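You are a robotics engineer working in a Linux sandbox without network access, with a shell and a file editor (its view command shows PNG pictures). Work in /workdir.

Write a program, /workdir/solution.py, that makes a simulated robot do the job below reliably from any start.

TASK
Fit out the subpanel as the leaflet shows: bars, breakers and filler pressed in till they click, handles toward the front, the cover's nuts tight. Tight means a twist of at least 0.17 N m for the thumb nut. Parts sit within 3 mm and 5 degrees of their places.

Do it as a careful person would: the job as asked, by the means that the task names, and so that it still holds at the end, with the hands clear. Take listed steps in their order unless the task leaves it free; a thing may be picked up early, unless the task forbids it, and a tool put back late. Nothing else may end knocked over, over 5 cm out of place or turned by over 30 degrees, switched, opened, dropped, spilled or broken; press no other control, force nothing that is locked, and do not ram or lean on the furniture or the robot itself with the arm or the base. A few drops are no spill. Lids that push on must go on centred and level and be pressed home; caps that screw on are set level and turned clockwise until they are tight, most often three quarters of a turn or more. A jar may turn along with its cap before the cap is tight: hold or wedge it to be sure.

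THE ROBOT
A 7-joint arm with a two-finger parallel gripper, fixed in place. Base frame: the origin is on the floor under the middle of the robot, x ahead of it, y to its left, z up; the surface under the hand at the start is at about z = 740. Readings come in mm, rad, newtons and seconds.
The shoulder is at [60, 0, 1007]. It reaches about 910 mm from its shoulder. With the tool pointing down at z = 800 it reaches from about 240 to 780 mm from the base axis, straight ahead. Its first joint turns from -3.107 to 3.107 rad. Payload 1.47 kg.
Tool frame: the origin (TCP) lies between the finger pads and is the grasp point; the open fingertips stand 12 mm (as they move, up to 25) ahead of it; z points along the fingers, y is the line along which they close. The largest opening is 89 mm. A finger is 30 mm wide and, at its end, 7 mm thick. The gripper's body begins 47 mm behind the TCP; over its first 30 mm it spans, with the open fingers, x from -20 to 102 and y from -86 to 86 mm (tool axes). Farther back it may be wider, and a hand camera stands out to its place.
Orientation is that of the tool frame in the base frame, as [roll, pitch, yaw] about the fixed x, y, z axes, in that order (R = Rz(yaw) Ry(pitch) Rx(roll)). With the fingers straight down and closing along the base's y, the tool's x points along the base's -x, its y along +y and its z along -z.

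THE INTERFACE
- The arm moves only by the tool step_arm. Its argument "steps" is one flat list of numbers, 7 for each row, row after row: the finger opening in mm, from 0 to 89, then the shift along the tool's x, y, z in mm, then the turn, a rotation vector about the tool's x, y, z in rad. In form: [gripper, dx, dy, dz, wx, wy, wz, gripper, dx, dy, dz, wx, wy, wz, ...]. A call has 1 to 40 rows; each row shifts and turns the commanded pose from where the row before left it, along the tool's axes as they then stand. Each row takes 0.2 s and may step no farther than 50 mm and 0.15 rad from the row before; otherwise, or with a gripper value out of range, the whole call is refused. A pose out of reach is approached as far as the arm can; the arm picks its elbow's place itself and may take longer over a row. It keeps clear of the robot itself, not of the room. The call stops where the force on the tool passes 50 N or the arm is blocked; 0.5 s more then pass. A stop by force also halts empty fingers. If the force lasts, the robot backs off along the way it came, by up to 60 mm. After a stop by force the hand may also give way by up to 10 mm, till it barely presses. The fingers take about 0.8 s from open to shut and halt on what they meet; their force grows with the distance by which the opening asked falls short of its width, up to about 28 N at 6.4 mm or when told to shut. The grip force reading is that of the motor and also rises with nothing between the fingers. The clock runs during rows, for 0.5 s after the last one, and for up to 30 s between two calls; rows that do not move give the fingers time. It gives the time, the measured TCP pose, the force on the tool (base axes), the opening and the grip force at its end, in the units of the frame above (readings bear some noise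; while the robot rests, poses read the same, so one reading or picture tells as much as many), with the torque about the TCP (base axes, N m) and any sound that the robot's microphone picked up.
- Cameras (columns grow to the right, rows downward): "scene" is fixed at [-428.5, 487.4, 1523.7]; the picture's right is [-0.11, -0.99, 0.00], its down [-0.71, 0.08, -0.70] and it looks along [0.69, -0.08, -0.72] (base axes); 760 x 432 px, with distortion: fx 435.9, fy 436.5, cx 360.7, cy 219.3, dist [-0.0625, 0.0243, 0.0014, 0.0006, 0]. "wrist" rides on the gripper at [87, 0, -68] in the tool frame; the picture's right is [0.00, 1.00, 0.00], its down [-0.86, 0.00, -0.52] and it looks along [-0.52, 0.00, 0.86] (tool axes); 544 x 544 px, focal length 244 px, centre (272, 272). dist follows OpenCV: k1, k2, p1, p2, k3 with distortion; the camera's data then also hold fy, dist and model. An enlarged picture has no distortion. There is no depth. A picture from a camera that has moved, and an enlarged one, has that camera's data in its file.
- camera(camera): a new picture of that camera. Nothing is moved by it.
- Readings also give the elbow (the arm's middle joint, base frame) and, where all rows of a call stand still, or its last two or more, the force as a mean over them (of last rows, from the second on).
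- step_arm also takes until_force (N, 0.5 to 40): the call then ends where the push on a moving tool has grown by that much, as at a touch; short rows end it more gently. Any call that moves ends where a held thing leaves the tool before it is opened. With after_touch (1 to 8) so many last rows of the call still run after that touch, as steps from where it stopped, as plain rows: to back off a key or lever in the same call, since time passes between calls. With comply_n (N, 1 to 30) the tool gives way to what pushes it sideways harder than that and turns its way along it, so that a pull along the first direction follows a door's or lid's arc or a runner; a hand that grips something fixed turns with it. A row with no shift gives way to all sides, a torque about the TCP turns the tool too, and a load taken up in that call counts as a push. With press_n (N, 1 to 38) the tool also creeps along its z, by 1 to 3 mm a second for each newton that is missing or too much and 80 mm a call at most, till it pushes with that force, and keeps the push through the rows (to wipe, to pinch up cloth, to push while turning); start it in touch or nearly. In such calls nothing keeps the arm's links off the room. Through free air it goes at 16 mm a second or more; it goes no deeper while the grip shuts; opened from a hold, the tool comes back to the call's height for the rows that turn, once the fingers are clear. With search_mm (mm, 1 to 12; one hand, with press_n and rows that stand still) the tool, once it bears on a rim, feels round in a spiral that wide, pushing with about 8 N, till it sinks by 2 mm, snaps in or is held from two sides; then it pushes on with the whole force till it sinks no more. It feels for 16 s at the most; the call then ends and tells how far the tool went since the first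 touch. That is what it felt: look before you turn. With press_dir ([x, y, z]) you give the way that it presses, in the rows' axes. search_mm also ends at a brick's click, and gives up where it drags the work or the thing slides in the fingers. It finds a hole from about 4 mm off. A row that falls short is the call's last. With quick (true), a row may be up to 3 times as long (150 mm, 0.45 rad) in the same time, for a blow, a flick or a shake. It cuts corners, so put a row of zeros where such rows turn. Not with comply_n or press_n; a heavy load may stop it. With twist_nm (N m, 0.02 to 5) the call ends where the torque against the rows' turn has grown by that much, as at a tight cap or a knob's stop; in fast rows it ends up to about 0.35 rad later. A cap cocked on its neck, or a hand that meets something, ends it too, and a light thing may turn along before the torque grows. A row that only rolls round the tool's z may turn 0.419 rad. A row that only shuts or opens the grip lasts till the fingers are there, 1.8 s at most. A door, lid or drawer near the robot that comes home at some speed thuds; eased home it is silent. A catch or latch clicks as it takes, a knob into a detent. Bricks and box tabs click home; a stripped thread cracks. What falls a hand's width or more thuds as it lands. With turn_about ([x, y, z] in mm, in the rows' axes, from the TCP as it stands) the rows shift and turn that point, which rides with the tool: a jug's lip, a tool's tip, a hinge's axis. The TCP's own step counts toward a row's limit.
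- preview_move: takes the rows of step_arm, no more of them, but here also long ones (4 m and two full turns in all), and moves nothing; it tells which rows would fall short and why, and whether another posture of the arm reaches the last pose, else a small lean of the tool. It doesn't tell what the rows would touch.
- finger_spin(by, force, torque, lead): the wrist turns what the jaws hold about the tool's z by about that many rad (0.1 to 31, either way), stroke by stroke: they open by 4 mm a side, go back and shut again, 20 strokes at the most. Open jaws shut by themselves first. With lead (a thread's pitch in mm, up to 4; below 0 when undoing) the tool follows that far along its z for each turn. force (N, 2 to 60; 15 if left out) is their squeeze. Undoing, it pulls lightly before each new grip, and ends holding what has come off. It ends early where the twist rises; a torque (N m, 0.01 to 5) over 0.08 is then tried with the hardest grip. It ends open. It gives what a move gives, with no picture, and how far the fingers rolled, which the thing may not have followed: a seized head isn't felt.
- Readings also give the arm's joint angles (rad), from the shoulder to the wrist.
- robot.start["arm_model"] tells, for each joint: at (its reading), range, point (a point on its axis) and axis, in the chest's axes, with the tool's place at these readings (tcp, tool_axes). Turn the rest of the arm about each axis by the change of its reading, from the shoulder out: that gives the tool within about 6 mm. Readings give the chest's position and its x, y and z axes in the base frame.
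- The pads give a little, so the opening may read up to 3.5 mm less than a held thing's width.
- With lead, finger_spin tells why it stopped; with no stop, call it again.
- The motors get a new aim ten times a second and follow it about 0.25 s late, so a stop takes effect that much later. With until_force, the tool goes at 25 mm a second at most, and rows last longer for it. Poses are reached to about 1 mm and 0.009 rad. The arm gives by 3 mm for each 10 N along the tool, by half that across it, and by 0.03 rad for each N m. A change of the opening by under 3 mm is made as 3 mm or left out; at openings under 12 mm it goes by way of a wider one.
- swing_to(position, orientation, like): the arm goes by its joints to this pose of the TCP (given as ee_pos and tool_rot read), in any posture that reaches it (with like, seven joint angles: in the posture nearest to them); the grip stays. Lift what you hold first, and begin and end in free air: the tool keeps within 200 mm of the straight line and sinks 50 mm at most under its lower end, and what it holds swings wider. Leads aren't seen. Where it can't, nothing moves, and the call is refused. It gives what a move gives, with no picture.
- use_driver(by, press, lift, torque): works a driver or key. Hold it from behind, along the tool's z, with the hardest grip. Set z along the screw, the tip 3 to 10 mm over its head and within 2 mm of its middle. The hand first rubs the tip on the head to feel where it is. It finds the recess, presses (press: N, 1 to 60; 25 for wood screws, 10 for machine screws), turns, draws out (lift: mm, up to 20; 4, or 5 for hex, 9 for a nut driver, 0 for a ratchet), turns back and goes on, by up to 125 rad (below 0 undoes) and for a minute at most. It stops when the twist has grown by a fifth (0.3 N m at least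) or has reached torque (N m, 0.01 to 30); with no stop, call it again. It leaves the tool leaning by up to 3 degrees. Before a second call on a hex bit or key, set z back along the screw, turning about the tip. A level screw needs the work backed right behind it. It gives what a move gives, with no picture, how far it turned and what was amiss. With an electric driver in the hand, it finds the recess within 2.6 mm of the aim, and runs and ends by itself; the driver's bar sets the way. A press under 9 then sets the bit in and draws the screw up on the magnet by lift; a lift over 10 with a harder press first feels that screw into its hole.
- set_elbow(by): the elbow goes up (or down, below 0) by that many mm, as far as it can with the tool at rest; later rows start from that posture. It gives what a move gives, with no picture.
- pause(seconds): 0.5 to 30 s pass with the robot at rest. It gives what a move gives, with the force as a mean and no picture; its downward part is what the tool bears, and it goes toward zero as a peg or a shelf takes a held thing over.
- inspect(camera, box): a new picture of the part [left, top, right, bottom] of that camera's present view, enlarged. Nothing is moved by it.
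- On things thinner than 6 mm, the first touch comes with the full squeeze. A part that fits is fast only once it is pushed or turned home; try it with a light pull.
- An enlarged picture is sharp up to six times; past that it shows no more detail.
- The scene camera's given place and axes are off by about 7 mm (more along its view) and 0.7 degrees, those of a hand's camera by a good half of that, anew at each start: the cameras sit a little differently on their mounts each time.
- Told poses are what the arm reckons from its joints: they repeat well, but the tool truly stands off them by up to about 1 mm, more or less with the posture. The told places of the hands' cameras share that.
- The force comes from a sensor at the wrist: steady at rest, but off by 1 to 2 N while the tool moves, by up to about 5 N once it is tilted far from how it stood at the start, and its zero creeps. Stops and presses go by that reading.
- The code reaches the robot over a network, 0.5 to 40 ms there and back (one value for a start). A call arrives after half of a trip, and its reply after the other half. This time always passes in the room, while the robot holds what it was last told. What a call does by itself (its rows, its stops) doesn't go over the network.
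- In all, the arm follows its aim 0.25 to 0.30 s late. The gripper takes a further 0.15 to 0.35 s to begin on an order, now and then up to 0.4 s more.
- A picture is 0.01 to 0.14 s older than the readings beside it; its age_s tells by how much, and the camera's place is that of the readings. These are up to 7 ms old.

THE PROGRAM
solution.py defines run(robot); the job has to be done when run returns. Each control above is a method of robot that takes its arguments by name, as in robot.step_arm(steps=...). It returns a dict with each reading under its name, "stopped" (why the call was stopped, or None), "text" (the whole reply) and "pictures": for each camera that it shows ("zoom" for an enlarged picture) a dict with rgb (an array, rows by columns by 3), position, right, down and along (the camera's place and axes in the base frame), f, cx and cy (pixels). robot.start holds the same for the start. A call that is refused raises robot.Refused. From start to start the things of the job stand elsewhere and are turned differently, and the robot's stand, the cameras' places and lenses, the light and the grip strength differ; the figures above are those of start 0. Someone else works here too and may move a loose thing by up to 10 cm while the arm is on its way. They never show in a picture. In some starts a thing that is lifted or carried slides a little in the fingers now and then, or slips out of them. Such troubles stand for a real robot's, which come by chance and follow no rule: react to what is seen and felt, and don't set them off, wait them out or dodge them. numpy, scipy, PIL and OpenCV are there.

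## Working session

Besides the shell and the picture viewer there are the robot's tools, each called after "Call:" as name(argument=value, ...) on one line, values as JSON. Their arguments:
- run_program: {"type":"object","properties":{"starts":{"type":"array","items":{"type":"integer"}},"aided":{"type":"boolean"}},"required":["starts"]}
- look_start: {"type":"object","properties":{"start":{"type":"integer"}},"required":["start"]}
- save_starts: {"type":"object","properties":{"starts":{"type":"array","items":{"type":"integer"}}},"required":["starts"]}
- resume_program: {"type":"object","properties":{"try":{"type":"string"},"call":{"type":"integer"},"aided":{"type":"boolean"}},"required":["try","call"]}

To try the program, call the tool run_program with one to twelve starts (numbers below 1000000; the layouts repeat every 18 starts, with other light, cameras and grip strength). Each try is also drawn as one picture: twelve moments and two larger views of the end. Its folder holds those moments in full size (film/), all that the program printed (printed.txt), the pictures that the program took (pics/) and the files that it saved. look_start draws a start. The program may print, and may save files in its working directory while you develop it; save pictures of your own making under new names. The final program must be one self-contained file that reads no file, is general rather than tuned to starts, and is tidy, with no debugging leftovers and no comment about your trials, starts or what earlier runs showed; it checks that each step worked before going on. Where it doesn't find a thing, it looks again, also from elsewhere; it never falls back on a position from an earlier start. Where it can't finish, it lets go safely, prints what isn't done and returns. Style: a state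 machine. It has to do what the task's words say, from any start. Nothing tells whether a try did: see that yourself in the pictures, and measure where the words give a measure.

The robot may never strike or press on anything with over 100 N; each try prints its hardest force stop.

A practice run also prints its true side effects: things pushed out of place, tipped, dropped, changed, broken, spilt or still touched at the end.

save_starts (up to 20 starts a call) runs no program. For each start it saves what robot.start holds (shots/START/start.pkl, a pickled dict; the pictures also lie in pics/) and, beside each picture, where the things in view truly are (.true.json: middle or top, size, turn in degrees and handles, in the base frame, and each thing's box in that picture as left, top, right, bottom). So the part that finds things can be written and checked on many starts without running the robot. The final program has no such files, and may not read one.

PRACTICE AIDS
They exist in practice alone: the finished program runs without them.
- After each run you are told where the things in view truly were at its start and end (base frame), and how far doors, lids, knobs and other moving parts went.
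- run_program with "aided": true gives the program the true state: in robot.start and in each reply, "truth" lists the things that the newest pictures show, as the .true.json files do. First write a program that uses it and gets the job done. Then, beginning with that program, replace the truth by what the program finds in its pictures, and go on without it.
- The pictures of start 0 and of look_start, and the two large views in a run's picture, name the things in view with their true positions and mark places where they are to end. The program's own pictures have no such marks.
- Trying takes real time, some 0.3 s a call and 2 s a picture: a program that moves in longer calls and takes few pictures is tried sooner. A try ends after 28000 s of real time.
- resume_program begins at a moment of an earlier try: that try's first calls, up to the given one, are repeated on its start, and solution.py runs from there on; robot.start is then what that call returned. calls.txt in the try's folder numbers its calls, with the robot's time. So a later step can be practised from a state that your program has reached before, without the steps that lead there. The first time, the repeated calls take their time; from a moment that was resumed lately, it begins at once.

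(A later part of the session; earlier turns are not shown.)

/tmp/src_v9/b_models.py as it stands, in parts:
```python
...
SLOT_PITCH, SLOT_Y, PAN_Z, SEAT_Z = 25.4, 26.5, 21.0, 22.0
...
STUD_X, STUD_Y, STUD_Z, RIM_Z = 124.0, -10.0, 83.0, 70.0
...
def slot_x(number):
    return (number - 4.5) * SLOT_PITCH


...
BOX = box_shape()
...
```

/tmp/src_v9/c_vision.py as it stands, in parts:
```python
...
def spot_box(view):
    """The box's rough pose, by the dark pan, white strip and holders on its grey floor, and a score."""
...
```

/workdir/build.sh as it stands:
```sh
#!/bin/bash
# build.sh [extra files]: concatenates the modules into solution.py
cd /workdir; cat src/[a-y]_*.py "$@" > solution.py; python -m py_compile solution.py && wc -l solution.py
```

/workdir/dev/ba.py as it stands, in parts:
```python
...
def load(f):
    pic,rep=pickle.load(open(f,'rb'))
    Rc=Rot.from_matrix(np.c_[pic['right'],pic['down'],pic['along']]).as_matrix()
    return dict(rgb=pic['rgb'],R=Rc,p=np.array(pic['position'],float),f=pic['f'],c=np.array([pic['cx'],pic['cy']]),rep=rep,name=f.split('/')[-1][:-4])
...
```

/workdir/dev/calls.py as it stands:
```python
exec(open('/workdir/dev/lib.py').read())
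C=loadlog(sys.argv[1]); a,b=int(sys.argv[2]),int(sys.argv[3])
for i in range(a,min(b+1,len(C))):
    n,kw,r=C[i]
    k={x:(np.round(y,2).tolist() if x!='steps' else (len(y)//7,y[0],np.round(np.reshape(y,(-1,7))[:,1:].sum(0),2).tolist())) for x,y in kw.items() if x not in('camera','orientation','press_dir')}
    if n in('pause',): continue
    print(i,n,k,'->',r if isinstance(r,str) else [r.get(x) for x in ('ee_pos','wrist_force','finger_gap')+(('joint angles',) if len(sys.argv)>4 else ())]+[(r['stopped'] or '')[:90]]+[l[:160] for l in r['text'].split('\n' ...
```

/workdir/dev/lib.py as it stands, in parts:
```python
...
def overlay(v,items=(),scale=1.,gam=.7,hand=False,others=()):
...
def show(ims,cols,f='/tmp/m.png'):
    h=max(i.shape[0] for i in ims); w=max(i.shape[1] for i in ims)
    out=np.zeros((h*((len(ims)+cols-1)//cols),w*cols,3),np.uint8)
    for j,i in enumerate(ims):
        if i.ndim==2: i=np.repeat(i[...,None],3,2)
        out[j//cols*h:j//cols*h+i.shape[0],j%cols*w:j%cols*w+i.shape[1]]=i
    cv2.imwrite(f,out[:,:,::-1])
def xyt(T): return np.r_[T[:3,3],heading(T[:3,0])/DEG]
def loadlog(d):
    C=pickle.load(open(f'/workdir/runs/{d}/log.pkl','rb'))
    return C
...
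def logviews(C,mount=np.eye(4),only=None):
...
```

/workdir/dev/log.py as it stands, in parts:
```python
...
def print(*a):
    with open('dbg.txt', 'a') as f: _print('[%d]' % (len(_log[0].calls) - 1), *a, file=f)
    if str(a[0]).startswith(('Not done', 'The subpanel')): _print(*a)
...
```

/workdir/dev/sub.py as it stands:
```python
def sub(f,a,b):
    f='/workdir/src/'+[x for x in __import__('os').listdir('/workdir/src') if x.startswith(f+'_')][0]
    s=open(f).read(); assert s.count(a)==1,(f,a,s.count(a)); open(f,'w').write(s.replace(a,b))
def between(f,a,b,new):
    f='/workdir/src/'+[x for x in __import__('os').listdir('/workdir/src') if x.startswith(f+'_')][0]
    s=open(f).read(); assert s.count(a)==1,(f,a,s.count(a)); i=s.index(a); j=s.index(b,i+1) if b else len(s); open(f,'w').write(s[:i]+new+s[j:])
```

```bash
cd /workdir; ls runs/042_start66 | grep -v plan | head -20; ls runs/042_start66/film; ls runs/042_start66/pics | tail -3; for d in runs/042_* runs/03[014]_*; do echo $d $(awk '/Done: right thumb/{f=1} f' $d/dbg.txt | grep -E "bears|press" | cut -d' ' -f4- | head -3 | tr -s ' ' | tr '\n' '|'); done
```

```text
calls.txt
dbg.txt
film
film.png
log.pkl
pics
printed.txt
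ref64.pkl
solution.py
00_0s.png
01_75s.png
02_127s.png
03_253s.png
04_492s.png
05_677s.png
06_925s.png
07_1139s.png
08_1564s.png
09_2133s.png
10_2368s.png
11_2664s.png
992_zoom.png
995_zoom.json
995_zoom.png
runs/042_start62 bears [ 0.39 -0.08 0.09] [0.2 0.5 1.5] 8|press 22 8 0 [ 89.08 27.08 104.57] [-7.7 -7.6 21.2] 6.0|press 29 9 0 [ 89.29 26.72 103.47] [-10.8 -11.4 28.5] 6.0|
runs/042_start63 bears [-0.46 -0.04 0.71] [-1. -0.1 -0.2] 8|press 22 9 0 [ 89.32 26.38 105.03] [-14.7 -2. 21.8] 6.1|
runs/042_start64 bears [-0.79 0.39 0.54] [ 0.4 -0.5 1.1] 8|press 22 9 0 [ 89.62 26.18 104.8 ] [ -8.1 -10.1 21.9] 6.0|
runs/042_start65 bears [ 0.06 -0.08 -0.04] [ 0. -0.3 1.6] 8|press 22 8 0 [ 89.04 26.93 104.35] [-6.5 -8.8 21.8] 6.0|press 29 9 0 [ 89.39 26.43 103.45] [-10.5 -12.8 28.9] 6.0|
runs/042_start66 bears [-1.71 0.43 0.07] [-2.3 -1.7 1.2] 8|press 22 8 0 [ 90.59 26.98 105.31] [-12.4 -1.1 22.1] 5.9|press 29 9 0 [ 90.79 26.58 104.51] [-16.6 -1.8 28.5] 5.9|
runs/042_start67 bears [-0.34 -0.21 0.38] [-0.1 0.1 0.9] 8|press 22 9 0 [ 89.56 27.14 104.27] [-8. -5.6 20.8] 6.0|
runs/042_start68 bears [-0.17 0.78 0.63] [-0.2 0.1 0.8] 8|press 22 8 0 [ 88.78 25.12 105.5 ] [-8.5 -9.9 21.8] 6.0|press 29 9 0 [ 88.85 24.77 104.5 ] [-10.8 -13.2 28.2] 6.0|
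runs/042_start69 bears [ 0.05 -0.1 0.67] [-0.4 -0.5 1.2] 8|press 22 9 0 [ 89.44 26.93 105.1 ] [-7.5 -8.5 22. ] 6.1|
runs/030_start40 bears [ 0.62 -0.38 -0.14] [-0.2 0.4 0.5] 8|press 22 8 0 [ 88.35 27.23 104.98] [-8.6 -8.5 22.1] 6.0|press 29 8 0 [ 88.28 27.16 104.88] [-11.2 -11.5 28.3] 6.0|
runs/030_start41 bears [-0.05 0.04 1.2 ] [-0.5 -0.3 0.9] 8|press 22 8 0 [ 88.92 26.59 106.47] [-8.5 -5.8 21.2] 6.0|press 29 9 0 [ 88.85 26.24 105.47] [-13.7 -9.2 28.9] 6.0|
runs/030_start42 bears [-0.13 -0.28 -1.72] [ 0.3 -0.8 -0.1] 8|press 22 9 0 [ 89.68 26.75 103.91] [-8.7 -8.9 21.3] 5.9|
runs/030_start43 bears [-1.48 1.08 2.72] [ 0.4 -0.6 0. ] 8|press 22 9 0 [ 90.38 25.24 104.34] [ -9. -10.9 22.5] 6.0|
runs/030_start44 bears [ 0.04 -0.53 1.19] [ 0.3 -0.6 -0.6] 8|press 22 8 0 [ 88.94 25.57 104.8 ] [ -9.8 -10.2 20.7] 6.0|press 29 9 0 [ 88.73 24.94 103.6 ] [-14. -15. 28.8] 6.0|
runs/030_start45 bears [-0.08 0.08 0.5 ] [ 0.3 -0.5 2.1] 8|press 22 8 0 [ 88.8 26.29 105.65] [-9.7 -1.1 21.3] 6.1|press 29 9 0 [ 89.1 25.99 105.15] [-15.7 -2.1 28.7] 6.1|
runs/030_start46 bears [-0.7 0.36 1.51] [ 1.4 -1.9 -0.2] 8|press 22 9 0 [ 89.7 25.96 104.42] [-5.1 -9.7 20.3] 5.9|
runs/030_start47 bears [-0.72 0.26 -0.04] [0. 0.5 1.1] 8|press 22 8 0 [ 89.48 26.78 104.36] [-6.9 -8.9 21.6] 6.1|press 29 9 0 [ 89.83 26.14 103.66] [-10.2 -13.8 28.6] 6.1|
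runs/031_start40 bears [-0.24 0.13 0.29] [-0.7 -0.2 -0.5] 8|press 22 8 0 [ 88.93 26.31 105.45] [-10.2 -11. 21.1] 6.0|press 29 9 0 [ 88.86 25.81 104.55] [-13.1 -15.3 27.7] 6.0|
runs/031_start45 bears [-1.13 0.65 0.22] [ 0. -0.7 2. ] 8|press 22 9 0 [ 89.99 25.3 103.84] [-13.3 -2.2 21.5] 6.1|
runs/031_start48 bears [-0.8 0.22 2.3 ] [-0.5 -0.8 -1.2] 8|press 22 9 0 [ 89.86 26.43 105.01] [-12.5 -0.3 21.6] 5.9|
runs/031_start49 bears [-0.19 0.07 0.09] [0.1 0.8 0.3] 8|press 22 9 0 [ 89.2 25.94 104.44] [-10.6 -7.5 22.4] 6.0|
runs/031_start50 bears [1.35 0.46 1.25] [ 0.6 -0.7 0.2] 8|press 22 8 0 [ 90.05 26.83 106.33] [-6.6 -9.8 22. ] 6.0|press 29 9 0 [ 90.69 26.2 105.13] [ -9.1 -12.9 30. ] 6.0|
runs/031_start51 bears [0.26 0.57 0.45] [ 0.2 -0.7 -0.1] 8|press 22 8 0 [ 88.57 26.01 105.11] [-8.9 -9.7 21.5] 5.9|press 29 8 0 [ 88.57 26.01 105.01] [-13.3 -13.3 28.9] 5.9|
runs/031_start52 bears [-1.58 -0.35 0.4 ] [ 0.3 -1.7 1.2] 8|press 22 8 0 [ 90.48 27.33 105.08] [-7.9 -8.7 21.4] 6.0|press 29 9 0 [ 90.63 26.9 104.28] [ -9.4 -10.5 28.6] 6.0|
runs/031_start53 bears [ 1.48 -0.91 0.25] [-1.2 -1. -0.3] 8|press 22 8 0 [ 90.46 25.78 105.33] [ -9.3 -11. 21.3] 6.0|press 29 9 0 [ 90.74 25.36 104.33] [-12.2 -15.4 28.3] 6.0|
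runs/034_start58 bears [ 0.48 -0.34 0.39] [-0.4 -0.2 0.9] 8|press 22 8 0 [ 88.41 27.42 105.5 ] [-8. -8.4 21.2] 5.9|press 29 9 0 [ 88.77 26.92 104.2 ] [-11.8 -13.9 30.1] 5.9|
runs/034_start61 bears [ 0.49 -0.86 0.79] [-0.4 0.2 0.9] 8|press 22 8 0 [ 88.54 27.66 105.93] [-8.2 -5.9 22.3] 6.0|press 29 9 0 [ 90.45 27.16 104.93] [-11.2 -10.3 28. ] 6.0|
```

```bash
cd /workdir; python dev/calls.py 042_start66 908 918 | cut -c1-220; python dev/calls.py 042_start66 1240 1246 | cut -c1-220
```

```text
908 step_arm {'steps': (3, 0.0, [-0.39, 0.1, 21.17, 0.0, 0.0, 0.0]), 'until_force': 5} -> [[506.8, -89.0, 864.3], [-0.8, -0.2, 0.1], 5.9, '']
909 step_arm {'steps': (1, 0.0, [0.36, -0.02, -0.0, 0.0, 0.0, 0.0])} -> [[506.8, -88.9, 864.1], [-0.6, -0.2, 0.2], 5.9, '']
910 step_arm {'steps': (1, 0.0, [0.36, 0.08, -0.0, 0.0, 0.0, 0.0])} -> [[508.0, -89.7, 864.3], [-0.6, -0.2, 0.3], 5.9, '']
911 step_arm {'steps': (1, 0.0, [-0.84, -0.72, 0.0, 0.0, 0.0, 0.0])} -> [[507.2, -87.9, 863.9], [-0.5, -0.4, 0.3], 5.9, '']
912 step_arm {'steps': (1, 0.0, [-0.04, 1.08, 0.0, 0.0, 0.0, 0.0])} -> [[507.3, -89.5, 863.9], [-0.4, -0.1, 0.4], 5.9, '']
913 step_arm {'steps': (11, 0.0, [-0.2, -0.5, 21.77, 0.0, 0.0, 0.0]), 'until_force': 4.0} -> [[506.8, -90.7, 846.2], [-2.3, -1.7, 1.2], 5.9, 'stopped in row 11: the force on the tool changed by as much as was asked; the 
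914 step_arm {'steps': (8, 0.0, [0.0, 0.0, 0.0, 0.0, 0.0, 0.0]), 'press_n': 22} -> [[506.9, -90.7, 846.0], [-12.4, -1.1, 22.1], 5.9, '']
915 step_arm {'steps': (8, 0.0, [0.0, 0.0, 0.0, 0.0, 0.0, 0.0]), 'press_n': 29} -> [[506.5, -90.9, 845.2], [-16.6, -1.8, 28.5], 5.9, '', 'heard: snap']
916 step_arm {'steps': (5, 0.0, [0.0, 0.0, 0.0, 0.0, 0.0, 0.0]), 'press_n': 1.5} -> [[506.4, -90.9, 845.2], [-4.3, -3.2, 1.6], 5.9, '']
917 step_arm {'steps': (1, 13.0, [0.0, 0.0, 0.0, 0.0, 0.0, 0.0])} -> [[506.5, -90.9, 845.3], [-0.6, -0.3, 0.3], 12.7, '']
918 step_arm {'steps': (4, 13.0, [0.0, 0.0, -15.0, 0.0, 0.0, 0.0])} -> [[507.2, -89.3, 859.7], [-0.8, -0.3, 0.1], 12.7, '']
1240 step_arm {'steps': (1, 0.0, [-0.62, 0.34, -0.0, 0.0, 0.0, 0.0])} -> [[506.0, -89.6, 864.0], [-0.8, -0.1, 0.0], 5.9, '']
1241 step_arm {'steps': (1, 0.0, [0.38, -0.65, 0.0, 0.0, 0.0, 0.0])} -> [[506.7, -88.6, 864.1], [-0.8, -0.2, 0.0], 5.9, '']
1242 step_arm {'steps': (1, 0.0, [-0.25, 0.31, -0.0, 0.0, 0.0, 0.0])} -> [[506.7, -88.8, 864.1], [-0.9, -0.2, -0.1], 5.9, '']
1243 step_arm {'steps': (11, 0.0, [-0.38, 0.19, 21.94, 0.0, -0.0, 0.0]), 'until_force': 4.0} -> [[506.5, -89.3, 846.6], [-0.8, -0.1, 0.5], 5.9, 'stopped in row 11: the force on the tool changed by as much as was asked; t
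1244 step_arm {'steps': (8, 0.0, [0.0, 0.0, 0.0, 0.0, 0.0, 0.0]), 'press_n': 22} -> [[505.7, -91.2, 845.4], [-13.3, -0.5, 22.9], 5.9, '', 'heard: snap']
1245 step_arm {'steps': (5, 0.0, [0.0, 0.0, 0.0, 0.0, 0.0, 0.0]), 'press_n': 1.5} -> [[505.6, -91.2, 845.4], [-2.1, -3.2, 0.6], 5.9, '']
1246 step_arm {'steps': (1, 13.0, [0.0, 0.0, 0.0, 0.0, 0.0, 0.0])} -> [[506.4, -88.9, 845.4], [-1.0, -0.3, -0.1], 12.7, '']
```

```bash
cd /workdir; cat > /tmp/cor.py <<'E'
import glob,re,pickle,numpy as np
np.set_printoptions(suppress=True,precision=2,linewidth=170)
num=lambda s:np.array([float(x) for x in re.findall(r'-?\d+\.?\d*(?:e-?\d+)?',s)])
for d in sorted(glob.glob('runs/042_*')+glob.glob('runs/03[014]_*')+glob.glob('runs/02[89]_*')):
    try: L=open(d+'/dbg.txt').read().splitlines()
    except: continue
    cal=[l for l in L if 'calibrated' in l]
    i=[k for k,l in enumerate(L) if 'Done: cover' in l]; j=[k for k,l in enumerate(L) if 'Done: right thumb' in l]
    if not (cal and i and j): continue
    P=num(cal[-1].split('calibrated')[1])[:4]; a=np.radians(P[3]); R=np.array([[np.cos(a),-np.sin(a)],[np.sin(a),np.cos(a)]])
    cov=R.T@num(L[i[0]-1].split('check')[1])[:2]
    ch=[l for l in L[j[0]:] if ' check [' in l]
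    if not ch: continue
    k=L.index(ch[0],j[0]); pr=L[k-1]
    if 'press' not in pr: continue
    call=int(pr[1:pr.index(']')]); log=pickle.load(open(d+'/log.pkl','rb')); rep=log[call+1][2]
    tcp=R.T@(np.array(rep['ee_pos'][:2])-P[:2])-(88.9,26.5); f=R.T@np.array(rep['wrist_force'][:2])
    print(d[5:],'cover',cov,'filler tcp',tcp,'force',f,'seen',R.T@num(ch[0].split('check')[1])[:2])
E
python /tmp/cor.py
```

```text
028_start21 cover [0.11 0.85] filler tcp [0.84 1.09] force [2.76 0.78] seen [1.02 0.35]
028_start22 cover [0.13 0.57] filler tcp [ 0.76 -0.55] force [2.26 1.98] seen [0.97 0.02]
028_start26 cover [-0.5   0.19] filler tcp [ 0.64 -0.33] force [ 0.5  -3.04] seen [ 0.47 -0.13]
028_start30 cover [-0.16  0.03] filler tcp [0.96 0.9 ] force [ 1.5 -1.2] seen [ 0.96 -0.69]
028_start32 cover [-0.98 -0.35] filler tcp [-0.17 -0.26] force [-1.2  -1.34] seen [-0.15 -0.22]
028_start33 cover [-0.5  0.6] filler tcp [ 0.51 -0.28] force [0.21 0.07] seen [0.47 0.4 ]
029_start24 cover [ 1.1  -1.01] filler tcp [1.9  0.67] force [ 2.62 -1.34] seen [ 2.32 -1.09]
029_start31 cover [-0.39  0.46] filler tcp [ 0.36 -0.44] force [2.04 3.19] seen [ 0.42 -0.19]
029_start34 cover [-0.44  0.44] filler tcp [0.88 0.53] force [1.7  1.84] seen [0.77 0.08]
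029_start35 cover [ 0.89 -0.18] filler tcp [ 1.85 -0.59] force [ 3.11 -2.69] seen [ 1.81 -0.24]
029_start36 cover [ 0.21 -0.45] filler tcp [ 0.81 -0.58] force [2.26 1.13] seen [ 1.1  -0.36]
029_start37 cover [-1.18  0.78] filler tcp [0.18 0.18] force [ 0.2 -1.2] seen [0.47 0.72]
029_start38 cover [-0.4   0.35] filler tcp [0.71 0.01] force [ 3.18 -0.78] seen [0.19 0.13]
029_start39 cover [ 0.03 -0.06] filler tcp [ 1.13 -1.09] force [ 0.77 -3.47] seen [ 1.31 -1.01]
030_start40 cover [0.57 0.12] filler tcp [1.71 1.85] force [0.93 2.9 ] seen [0.98 0.13]
030_start41 cover [-1.3  -0.03] filler tcp [-0.05 -0.26] force [-0.43 -1.13] seen [-0.42 -0.05]
030_start42 cover [-0.54  0.34] filler tcp [0.78 0.26] force [2.9 1.2] seen [0.24 0.3 ]
030_start43 cover [ 0.4  -0.17] filler tcp [ 1.47 -1.27] force [ 3.32 -1.77] seen [ 2.29 -0.44]
030_start44 cover [-0.76 -0.33] filler tcp [-0.17 -1.56] force [ 0.36 -4.31] seen [ 0.01 -0.8 ]
030_start45 cover [-0.61 -0.02] filler tcp [ 0.19 -0.51] force [0.4 0.6] seen [ 0.48 -0.3 ]
030_start46 cover [0.05 0.5 ] filler tcp [ 0.8  -0.54] force [ 3.18 -2.19] seen [ 1.06 -0.17]
030_start47 cover [0.02 0.66] filler tcp [ 0.93 -0.36] force [ 1.48 -0.78] seen [0.98 0.09]
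031_start40 cover [-0.86 -0.73] filler tcp [-0.04 -0.68] force [ 0.21 -4.31] seen [-0.56 -0.42]
031_start45 cover [ 0.3  -0.21] filler tcp [ 1.08 -1.2 ] force [ 1.2 -2.2] seen [ 1.06 -0.92]
031_start48 cover [0.11 0.27] filler tcp [ 0.96 -0.07] force [ 2.2 -2.4] seen [ 0.73 -0.09]
031_start49 cover [-0.58 -0.42] filler tcp [ 0.3  -0.55] force [-0.42  0.42] seen [-0.17 -0.69]
031_start50 cover [1.03 0.62] filler tcp [ 1.79 -0.3 ] force [ 2.69 -0.28] seen [ 1.99 -0.13]
031_start51 cover [ 0.88 -0.88] filler tcp [1.37 0.93] force [3.04 0.78] seen [ 1.43 -0.75]
031_start52 cover [ 1.   -0.03] filler tcp [1.8  0.33] force [2.83 0.99] seen [ 2.56 -0.07]
031_start53 cover [ 0.88 -0.3 ] filler tcp [ 1.84 -1.15] force [ 0.85 -4.24] seen [ 1.79 -0.88]
034_start58 cover [-0.96  0.41] filler tcp [-0.06  0.35] force [-0.21  0.07] seen [-0.49  0.44]
034_start61 cover [0.71 0.13] filler tcp [1.56 0.66] force [2.12 0.57] seen [1.19 0.33]
042_start62 cover [-0.68  0.37] filler tcp [0.39 0.22] force [0.21 1.77] seen [0.16 0.04]
042_start63 cover [-1.18  0.23] filler tcp [ 0.43 -0.13] force [ 0.19 -1.4 ] seen [-0.65  0.37]
042_start64 cover [-0.08 -0.39] filler tcp [ 0.65 -0.39] force [ 1.83 -2.83] seen [ 0.52 -0.35]
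042_start65 cover [-0.35  0.19] filler tcp [ 0.35 -0.07] force [ 1.63 -1.77] seen [ 1.05 -0.35]
042_start66 cover [ 1.07 -0.5 ] filler tcp [ 1.9  -0.03] force [ 3.2 -4.3] seen [ 3.18 -1.12]
042_start67 cover [0.03 0.45] filler tcp [0.73 0.71] force [-0.14  0.14] seen [ 0.62 -0.13]
042_start68 cover [-1.  -0.8] filler tcp [-0.06 -1.73] force [-0.07 -0.64] seen [-0.31 -1.05]
042_start69 cover [-1.13  0.26] filler tcp [0.54 0.43] force [0.92 1.2 ] seen [0.23 0.18]
```

```bash
cd /workdir; python - <<'E'
import sys; sys.path.insert(0,'dev')
from sub import sub
sub('g',"(slot_x(8), SLOT_Y, RIM_Z - 3)","(slot_x(8) + 0.9, SLOT_Y, RIM_Z - 3)")
sub('h',"np.hypot(*miss[:2]) > 3 or","np.hypot(*miss[:2]) > 3.8 or")
E
cat dev/lib.py | head -40; python dev/calls.py 042_start66 1 24 | cut -c1-150
```

```text
import glob,pickle,sys,os,json,time
for _f in sorted(glob.glob('/workdir/src/[a-y]_*.py')): exec(compile(open(_f).read(),_f,'exec'))
np.set_printoptions(suppress=True,precision=3,linewidth=170)
CAM=pose((87.04,0,-67.47),np.c_[EY,(-.8559,0,-.5171),(-.5171,0,.8559)])
def loadv(f,mount=np.eye(4),gap=None):
    pic,rep=pickle.load(open(f,'rb'))[:2]
    told=pose(pic['position'],Rotation.from_matrix(np.c_[pic['right'],pic['down'],pic['along']]).as_matrix())
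    v=View(pic,told@inverse(CAM),gap or rep.get('finger_gap',88),mount); v.name=os.path.basename(f)[:-4]; v.rep=rep
    return v
def overlay(v,items=(),scale=1.,gam=.7,hand=False,others=()):
    im=(255*(v.rgb/255.)**gam).astype(np.uint8)
    if hand:
        m=v.hand_mask(0.01).astype(np.uint8); im[cv2.morphologyEx(m,cv2.MORPH_GRADIENT,np.ones((2,2)))>0]=(0,255,255)
    im=cv2.resize(im,None,fx=scale,fy=scale,interpolation=cv2.INTER_CUBIC)
    for shape,T in items:
        f=EdgeFit(shape,[v],None,[1],others,margin=1); w=f.visible(v,inverse(v.camera)@T)[0]
        for u in (v.project(apply(T,shape.points[w>0]))+.5)*scale-.5: cv2.circle(im,(int(u[0]*8),int(u[1]*8)),5,(255,0,255),-1,cv2.LINE_AA,3)
    return im
def show(ims,cols,f='/tmp/m.png'):
    h=max(i.shape[0] for i in ims); w=max(i.shape[1] for i in ims)
    out=np.zeros((h*((len(ims)+cols-1)//cols),w*cols,3),np.uint8)
    for j,i in enumerate(ims):
        if i.ndim==2: i=np.repeat(i[...,None],3,2)
        out[j//cols*h:j//cols*h+i.shape[0],j%cols*w:j%cols*w+i.shape[1]]=i
    cv2.imwrite(f,out[:,:,::-1])
def xyt(T): return np.r_[T[:3,3],heading(T[:3,0])/DEG]
def loadlog(d):
    C=pickle.load(open(f'/workdir/runs/{d}/log.pkl','rb'))
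    return C
def unpack(rep):
    if isinstance(rep,str): return rep
    rep=dict(rep); rep['pictures']={k:dict(p,rgb=cv2.imdecode(p['rgb'],cv2.IMREAD_COLOR)) for k,p in rep['pictures'].items()}
    return rep
def logviews(C,mount=np.eye(4),only=None):
    out=[]
    for i,(n,kw,rep) in enumerate(C):
        if isinstance(rep,str): continue
        if 'ee_pos' in rep: last=rep
        if n in('camera','inspect') and (only is None or i in only):
            r=unpack(rep); tool=pose(last['ee_pos'],Rotation.from_euler('xyz',last['tool_rot']).as_matrix())
1 step_arm {'steps': (1, 89.0, [0.0, 0.0, 0.0, 0.0, 0.0, 0.0])} -> [[421.2, -328.2, 1026.1], [0.0, 0.1, -0.1], 88.7, '']
2 swing_to {'position': [472.16, -159.29, 1147.59], 'like': [-0.37, -0.52, 0.0, 2.22, -0.0, 0.9, 0.0]} -> [[471.7, -158.9, 1148.3], [-1.3, -0.3, 1.7],
4 camera {} -> [None, None, None, '']
5 swing_to {'position': [477.85, 143.69, 1147.59], 'like': [0.33, -0.52, 0.0, 2.22, -0.0, 0.9, 0.0]} -> [[477.6, 144.7, 1147.8], [-0.1, -0.6, -0.3], 8
7 camera {} -> [None, None, None, '']
8 swing_to {'position': [272.62, -387.35, 1147.59], 'like': [-1.07, -0.52, 0.0, 2.22, -0.0, 0.9, 0.0]} -> [[271.6, -387.7, 1147.6], [-1.0, 0.7, 2.7], 
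10 camera {} -> [None, None, None, '']
11 swing_to {'position': [287.02, 379.09, 1147.59], 'like': [1.03, -0.52, 0.0, 2.22, -0.0, 0.9, 0.0]} -> [[286.9, 379.1, 1147.4], [0.5, -0.2, -2.0], 8
13 camera {} -> [None, None, None, '']
14 swing_to {'position': [-26.91, -433.24, 1147.59], 'like': [-1.77, -0.52, 0.0, 2.22, -0.0, 0.9, 0.0]} -> [[-26.5, -433.8, 1147.1], [-0.8, 1.1, 2.7],
16 camera {} -> [None, None, None, '']
17 step_arm {'steps': (2, 89.0, [0.0, 0.0, 0.0, 0.0, 0.0, 0.0])} -> [[-27.3, -433.0, 1147.4], [-1.0, 0.9, 2.8], 88.7, '']
18 step_arm {'steps': (1, 89.0, [0.0, 0.0, 0.0, 0.0, 0.0, 0.0])} -> [[-27.3, -433.0, 1147.4], [-0.9, 0.9, 2.6], 88.7, '']
19 swing_to {'position': [372.61, -312.28, 1147.59], 'like': [-0.78, -0.52, 0.0, 2.22, -0.0, 0.9, 0.0]} -> [[373.1, -311.5, 1148.0], [-1.0, 0.1, 2.0],
21 camera {} -> [None, None, None, '']
22 swing_to {'position': [500.28, -37.46, 1147.59], 'like': [-0.08, -0.52, 0.0, 2.22, -0.0, 0.9, 0.0]} -> [[500.3, -38.6, 1147.6], [-0.8, -0.4, 0.4], 
24 camera {} -> [None, None, None, '']
```

```bash
cd /workdir; sed -n 40,60p dev/lib.py; cat > /tmp/spot.py <<'E'
exec(open('/workdir/dev/lib.py').read())
C=loadlog('042_start66'); V=logviews(C,only={4,7,10,21,24})
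ims=[]
for v in V:
    T,s=spot_box(v); print(round(s,3),xyt(T)); ims.append(overlay(v,[(BOX,T)],0.7))
show(ims,3)
for d in sorted(glob.glob('/workdir/runs/042_*')+glob.glob('/workdir/runs/03[01]_*')):
    C=loadlog(os.path.basename(d)); out=[]
    ids=[i for i,c in enumerate(C[:17]) if c[0]=='camera']
    for v in logviews(C,only=set(ids)):
        T,s=spot_box(v); out.append((round(s,2),*T[:2,3].round().tolist()))
    print(os.path.basename(d),out)
E
python /tmp/spot.py
```

```text
            r=unpack(rep); tool=pose(last['ee_pos'],Rotation.from_euler('xyz',last['tool_rot']).as_matrix())
            v=View(list(r['pictures'].values())[0],tool,last['finger_gap'],mount); v.n=i; v.kind=n; v.truth=r.get('truth'); out.append(v)
    return out
def survey(d):
    """panel, mount, survey views, truth"""
    f=f'/workdir/runs/{d}/cal.pkl'; C=loadlog(d); V=logviews(C); B=[v for v in V if v.kind=='inspect']
    if not os.path.exists(f):
        T=spot_box([v for v in V if v.n<B[0].n][-1])[0]; T=fit_resting(BOX,T,B[:1],reach=14,lift=10)[0]
        pickle.dump(calibrate(T,B)[:2],open(f,'wb'))
    P,M=pickle.load(open(f,'rb'))
    for v in V: v.camera=v.tool@CAMERA@M
    s=int(d.split('start')[1])%18
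    truth=json.load(open(f'/workdir/shots/{s}/pics/000_scene.true.json'))['things']
    return P,M,[v for v in V if v.n>B[-1].n],truth
def loadplan(d,n):
    s=pickle.load(open(f'/workdir/runs/{d}/plan{n}.pkl','rb')); room=Room(Kinematics(loadlog(d)[0][2]))
    room.floor=s['floor']; room.fixed=[(BOX,s['panel'])]+[(SHAPES[k],T) for k,T in s['fixed']]; room.boards=[(board_shape(w),T) for w,T in s['boards']]
    room.stand=[(STAND,T) for T in s['stand']]; room.loose=[Thing(*x) for x in s['loose']]
    pl=Planner(room,s["panel"],np.random.default_rng(0)); pl.clearings=s['clearings']
    return pl,room.loose[s['thing']],TASKS[s['task']]
def lean_of(T): return round(np.degrees(np.arcsin(-T[2,0])))
0.438 [478.577 -29.095 740.    -88.   ]
0.509 [476.801  31.084 740.    -92.   ]
0.258 [ 180.055 -596.024  740.     144.   ]
0.297 [ 220.569 -612.92   740.      88.   ]
0.721 [473.449   6.055 740.    -88.   ]
030_start40 [(0.72, 372.0, 510.0)]
030_start41 [(0.76, 406.0, 335.0)]
030_start42 [(0.75, 479.0, 416.0)]
030_start43 [(0.82, 444.0, 374.0)]
030_start44 [(0.31, 376.0, 455.0), (0.8, 378.0, 447.0)]
030_start45 [(0.78, 632.0, 149.0)]
030_start46 [(0.38, 347.0, 412.0), (0.84, 336.0, 414.0)]
030_start47 [(0.68, 378.0, 522.0)]
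031_start40 [(0.72, 372.0, 510.0)]
031_start45 [(0.78, 633.0, 148.0)]
031_start48 [(0.24, 293.0, -668.0), (0.73, 482.0, -8.0)]
031_start49 [(0.58, 490.0, 409.0), (0.79, 477.0, 411.0)]
031_start50 [(0.77, 378.0, 512.0)]
031_start51 [(0.81, 377.0, 445.0)]
031_start52 [(0.39, 474.0, 355.0), (0.83, 445.0, 379.0)]
031_start53 [(0.38, 344.0, 40.0), (0.76, 373.0, 519.0)]
042_start62 [(0.33, 315.0, 46.0), (0.84, 375.0, 453.0)]
042_start63 [(0.77, 633.0, 150.0)]
042_start64 [(0.27, 322.0, 19.0), (0.78, 341.0, 410.0)]
042_start65 [(0.72, 375.0, 519.0)]
042_start66 [(0.44, 479.0, -29.0), (0.51, 477.0, 31.0), (0.26, 180.0, -596.0), (0.28, 445.0, 329.0), (0.26, -14.0, -604.0)]
042_start67 [(0.4, 402.0, -19.0), (0.83, 482.0, 408.0)]
042_start68 [(0.74, 373.0, 520.0)]
042_start69 [(0.33, 418.0, 483.0), (0.82, 373.0, 446.0)]
```

View /tmp/m.png

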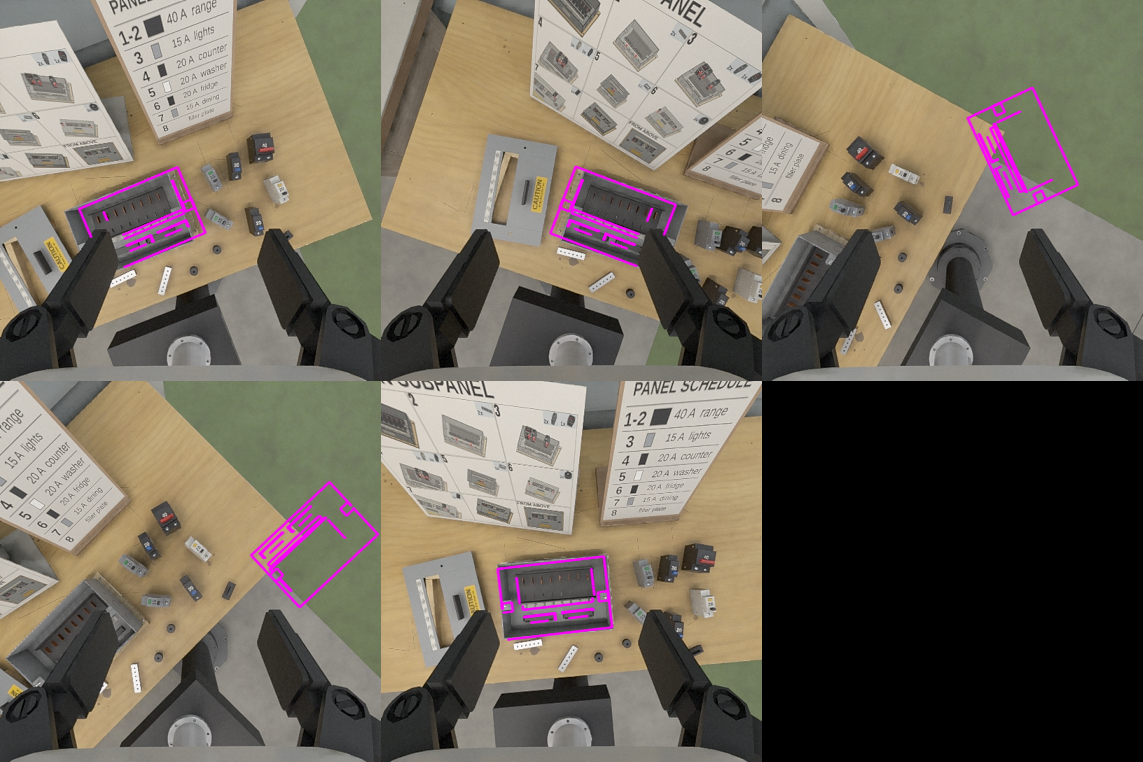

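```bash
cd /workdir; python - <<'E'
import sys; sys.path.insert(0,'dev')
from sub import sub
sub('h',"for swivel in (0, 0.7, -0.7, 1.4, -1.4):","for swivel in (0, 0.7, 0.35, -0.35, -0.7, 1.05, -1.05, 1.4, -1.4):")
E
grep -B4 -A5 Setback runs/042_start62/dbg.txt | cut -c1-200; grep -B4 -A5 Setback runs/042_start64/dbg.txt | cut -c1-200; python dev/calls.py 042_start62 358 366 | cut -c1-200
```

```text
[351] Done: arc fault breaker in slot 3
[358] study arc fault breaker [1. 0. 0.] [ 0.07 -0.19  0.35] 0.53 [0.1, 0.1, 0.56, 0.54, 0.36, 0.32]
[358] plan arc fault breaker (array([ 478., -120.,   12.]), array([ 1., -0.,  0.])) from [191.08  45.06  11.48] lean [0, 0] 74 88 False
[361]   hover [-0.58  0.06 -0.27] 0.78 245 [ 0.62  0.55 -0.03  1.6   0.02  0.99  0.78]
[364] Setback in take: the hand met something on its way to the arc fault breaker
[394] survey 9 2 8 of 8 []
[401] study arc fault breaker [1. 0. 0.] [0.05 0.23 0.06] 0.51 [0.09, 0.09, 0.55, 0.5, 0.37, 0.29]
[401] plan arc fault breaker (array([ 478., -120.,   12.]), array([ 1., -0.,  0.])) from [204.67 -16.72  11.39] lean [0, 0] 74 88 False
[404]   hover [-0.47 -0.04 -0.18] 0.79 244 [ 0.58  0.36 -0.02  1.9   0.01  0.89  0.79]
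[414]   take [ 0.82  0.35 -0.69] [ 3.59  2.   -2.7 ] 74.0 [0.  0.7 0.8] [ 0.58  0.54 -0.01  1.95  0.01  0.65  0.79]
[216]   set down -0.6764870380046659 [-0.5  0.4 -2. ] [-0.3   0.92  0.12  1.51  1.15  1.09 -2.32]
[227] study double breaker [-0. -0.  1.] [-0.29 -1.57 -0.14] 0.55 [0.76, 0.46]
[227] plan double breaker final from [505.91  -1.32  33.36] lean [0, 0] 42 60 False
[230]   hover [-0.89 -0.75 -0.15] 0.62 322 [ 0.07  0.64  0.02  1.31 -0.01  1.2  -1.22]
[240] Setback in take: the fingers did not close on the thing as they should
[270] survey 9 2 10 of 10 []
[277] study double breaker [0. 0. 1.] [ 0.24 -0.53  0.61] 0.51 [0.86, 0.46]
[277] plan double breaker final from [567.73  24.35  33.18] lean [0, 0] 42 60 False
[280]   hover [-0.31  0.45 -0.26] 0.63 321 [ 0.02  0.98  0.04  0.73 -0.03  1.43 -1.25]
[287]   take [0.59 0.33 0.21] [ 3.59 -2.   -2.15] 42.0 [ 0.1 -0.2  0.3] [ 0.02  1.    0.04  0.96 -0.04  1.17 -1.25]
358 camera {} -> [None, None, None, '']
359 swing_to {'position': [557.35, 339.49, 859.07], 'like': [0.6, 0.55, -0.0, 1.61, -0.0, 0.99, 0.79]} -> [[557.0, 340.2, 859.9], [0.0, 1.1, 0.3], 88.3, '']
361 inspect {'box': [195, 192, 338, 335]} -> [None, None, None, '']
362 step_arm {'steps': (1, 88.0, [0.0, 0.0, 0.0, 0.0, 0.0, 0.0])} -> [[557.3, 339.9, 859.7], [0.1, 1.1, 0.3], 88.3, '']
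363 step_arm {'steps': (1, 88.0, [-0.46, 0.34, 0.9, 0.0, 0.0, -0.01])} -> [[557.4, 339.5, 858.6], [0.2, 1.0, 0.4], 88.3, '']
364 step_arm {'steps': (11, 88.0, [-0.63, -0.21, 87.8, 0.0, -0.0, 0.0]), 'until_force': 6} -> [[556.3, 340.3, 777.4], [0.0, 0.9, 0.9], 88.3, 'stopped in row 11: the force on the tool changed by as muc
365 step_arm {'steps': (2, 88.0, [0.0, 0.0, 0.0, 0.0, 0.0, 0.0])} -> [[556.3, 340.2, 777.5], [-0.4, 1.0, 1.5], 88.3, '']
366 step_arm {'steps': (21, 88.0, [-0.32, 0.0, -162.23, 0.0, 0.0, 0.0]), 'until_force': 12} -> [[555.3, 338.7, 938.8], [0.0, 1.1, 0.3], 88.3, '']
```

```bash
cd /workdir; ./build.sh dev/log.py; rm -rf /tmp/src_v10; cp -r src /tmp/src_v10
```

```text
2461 solution.py
```

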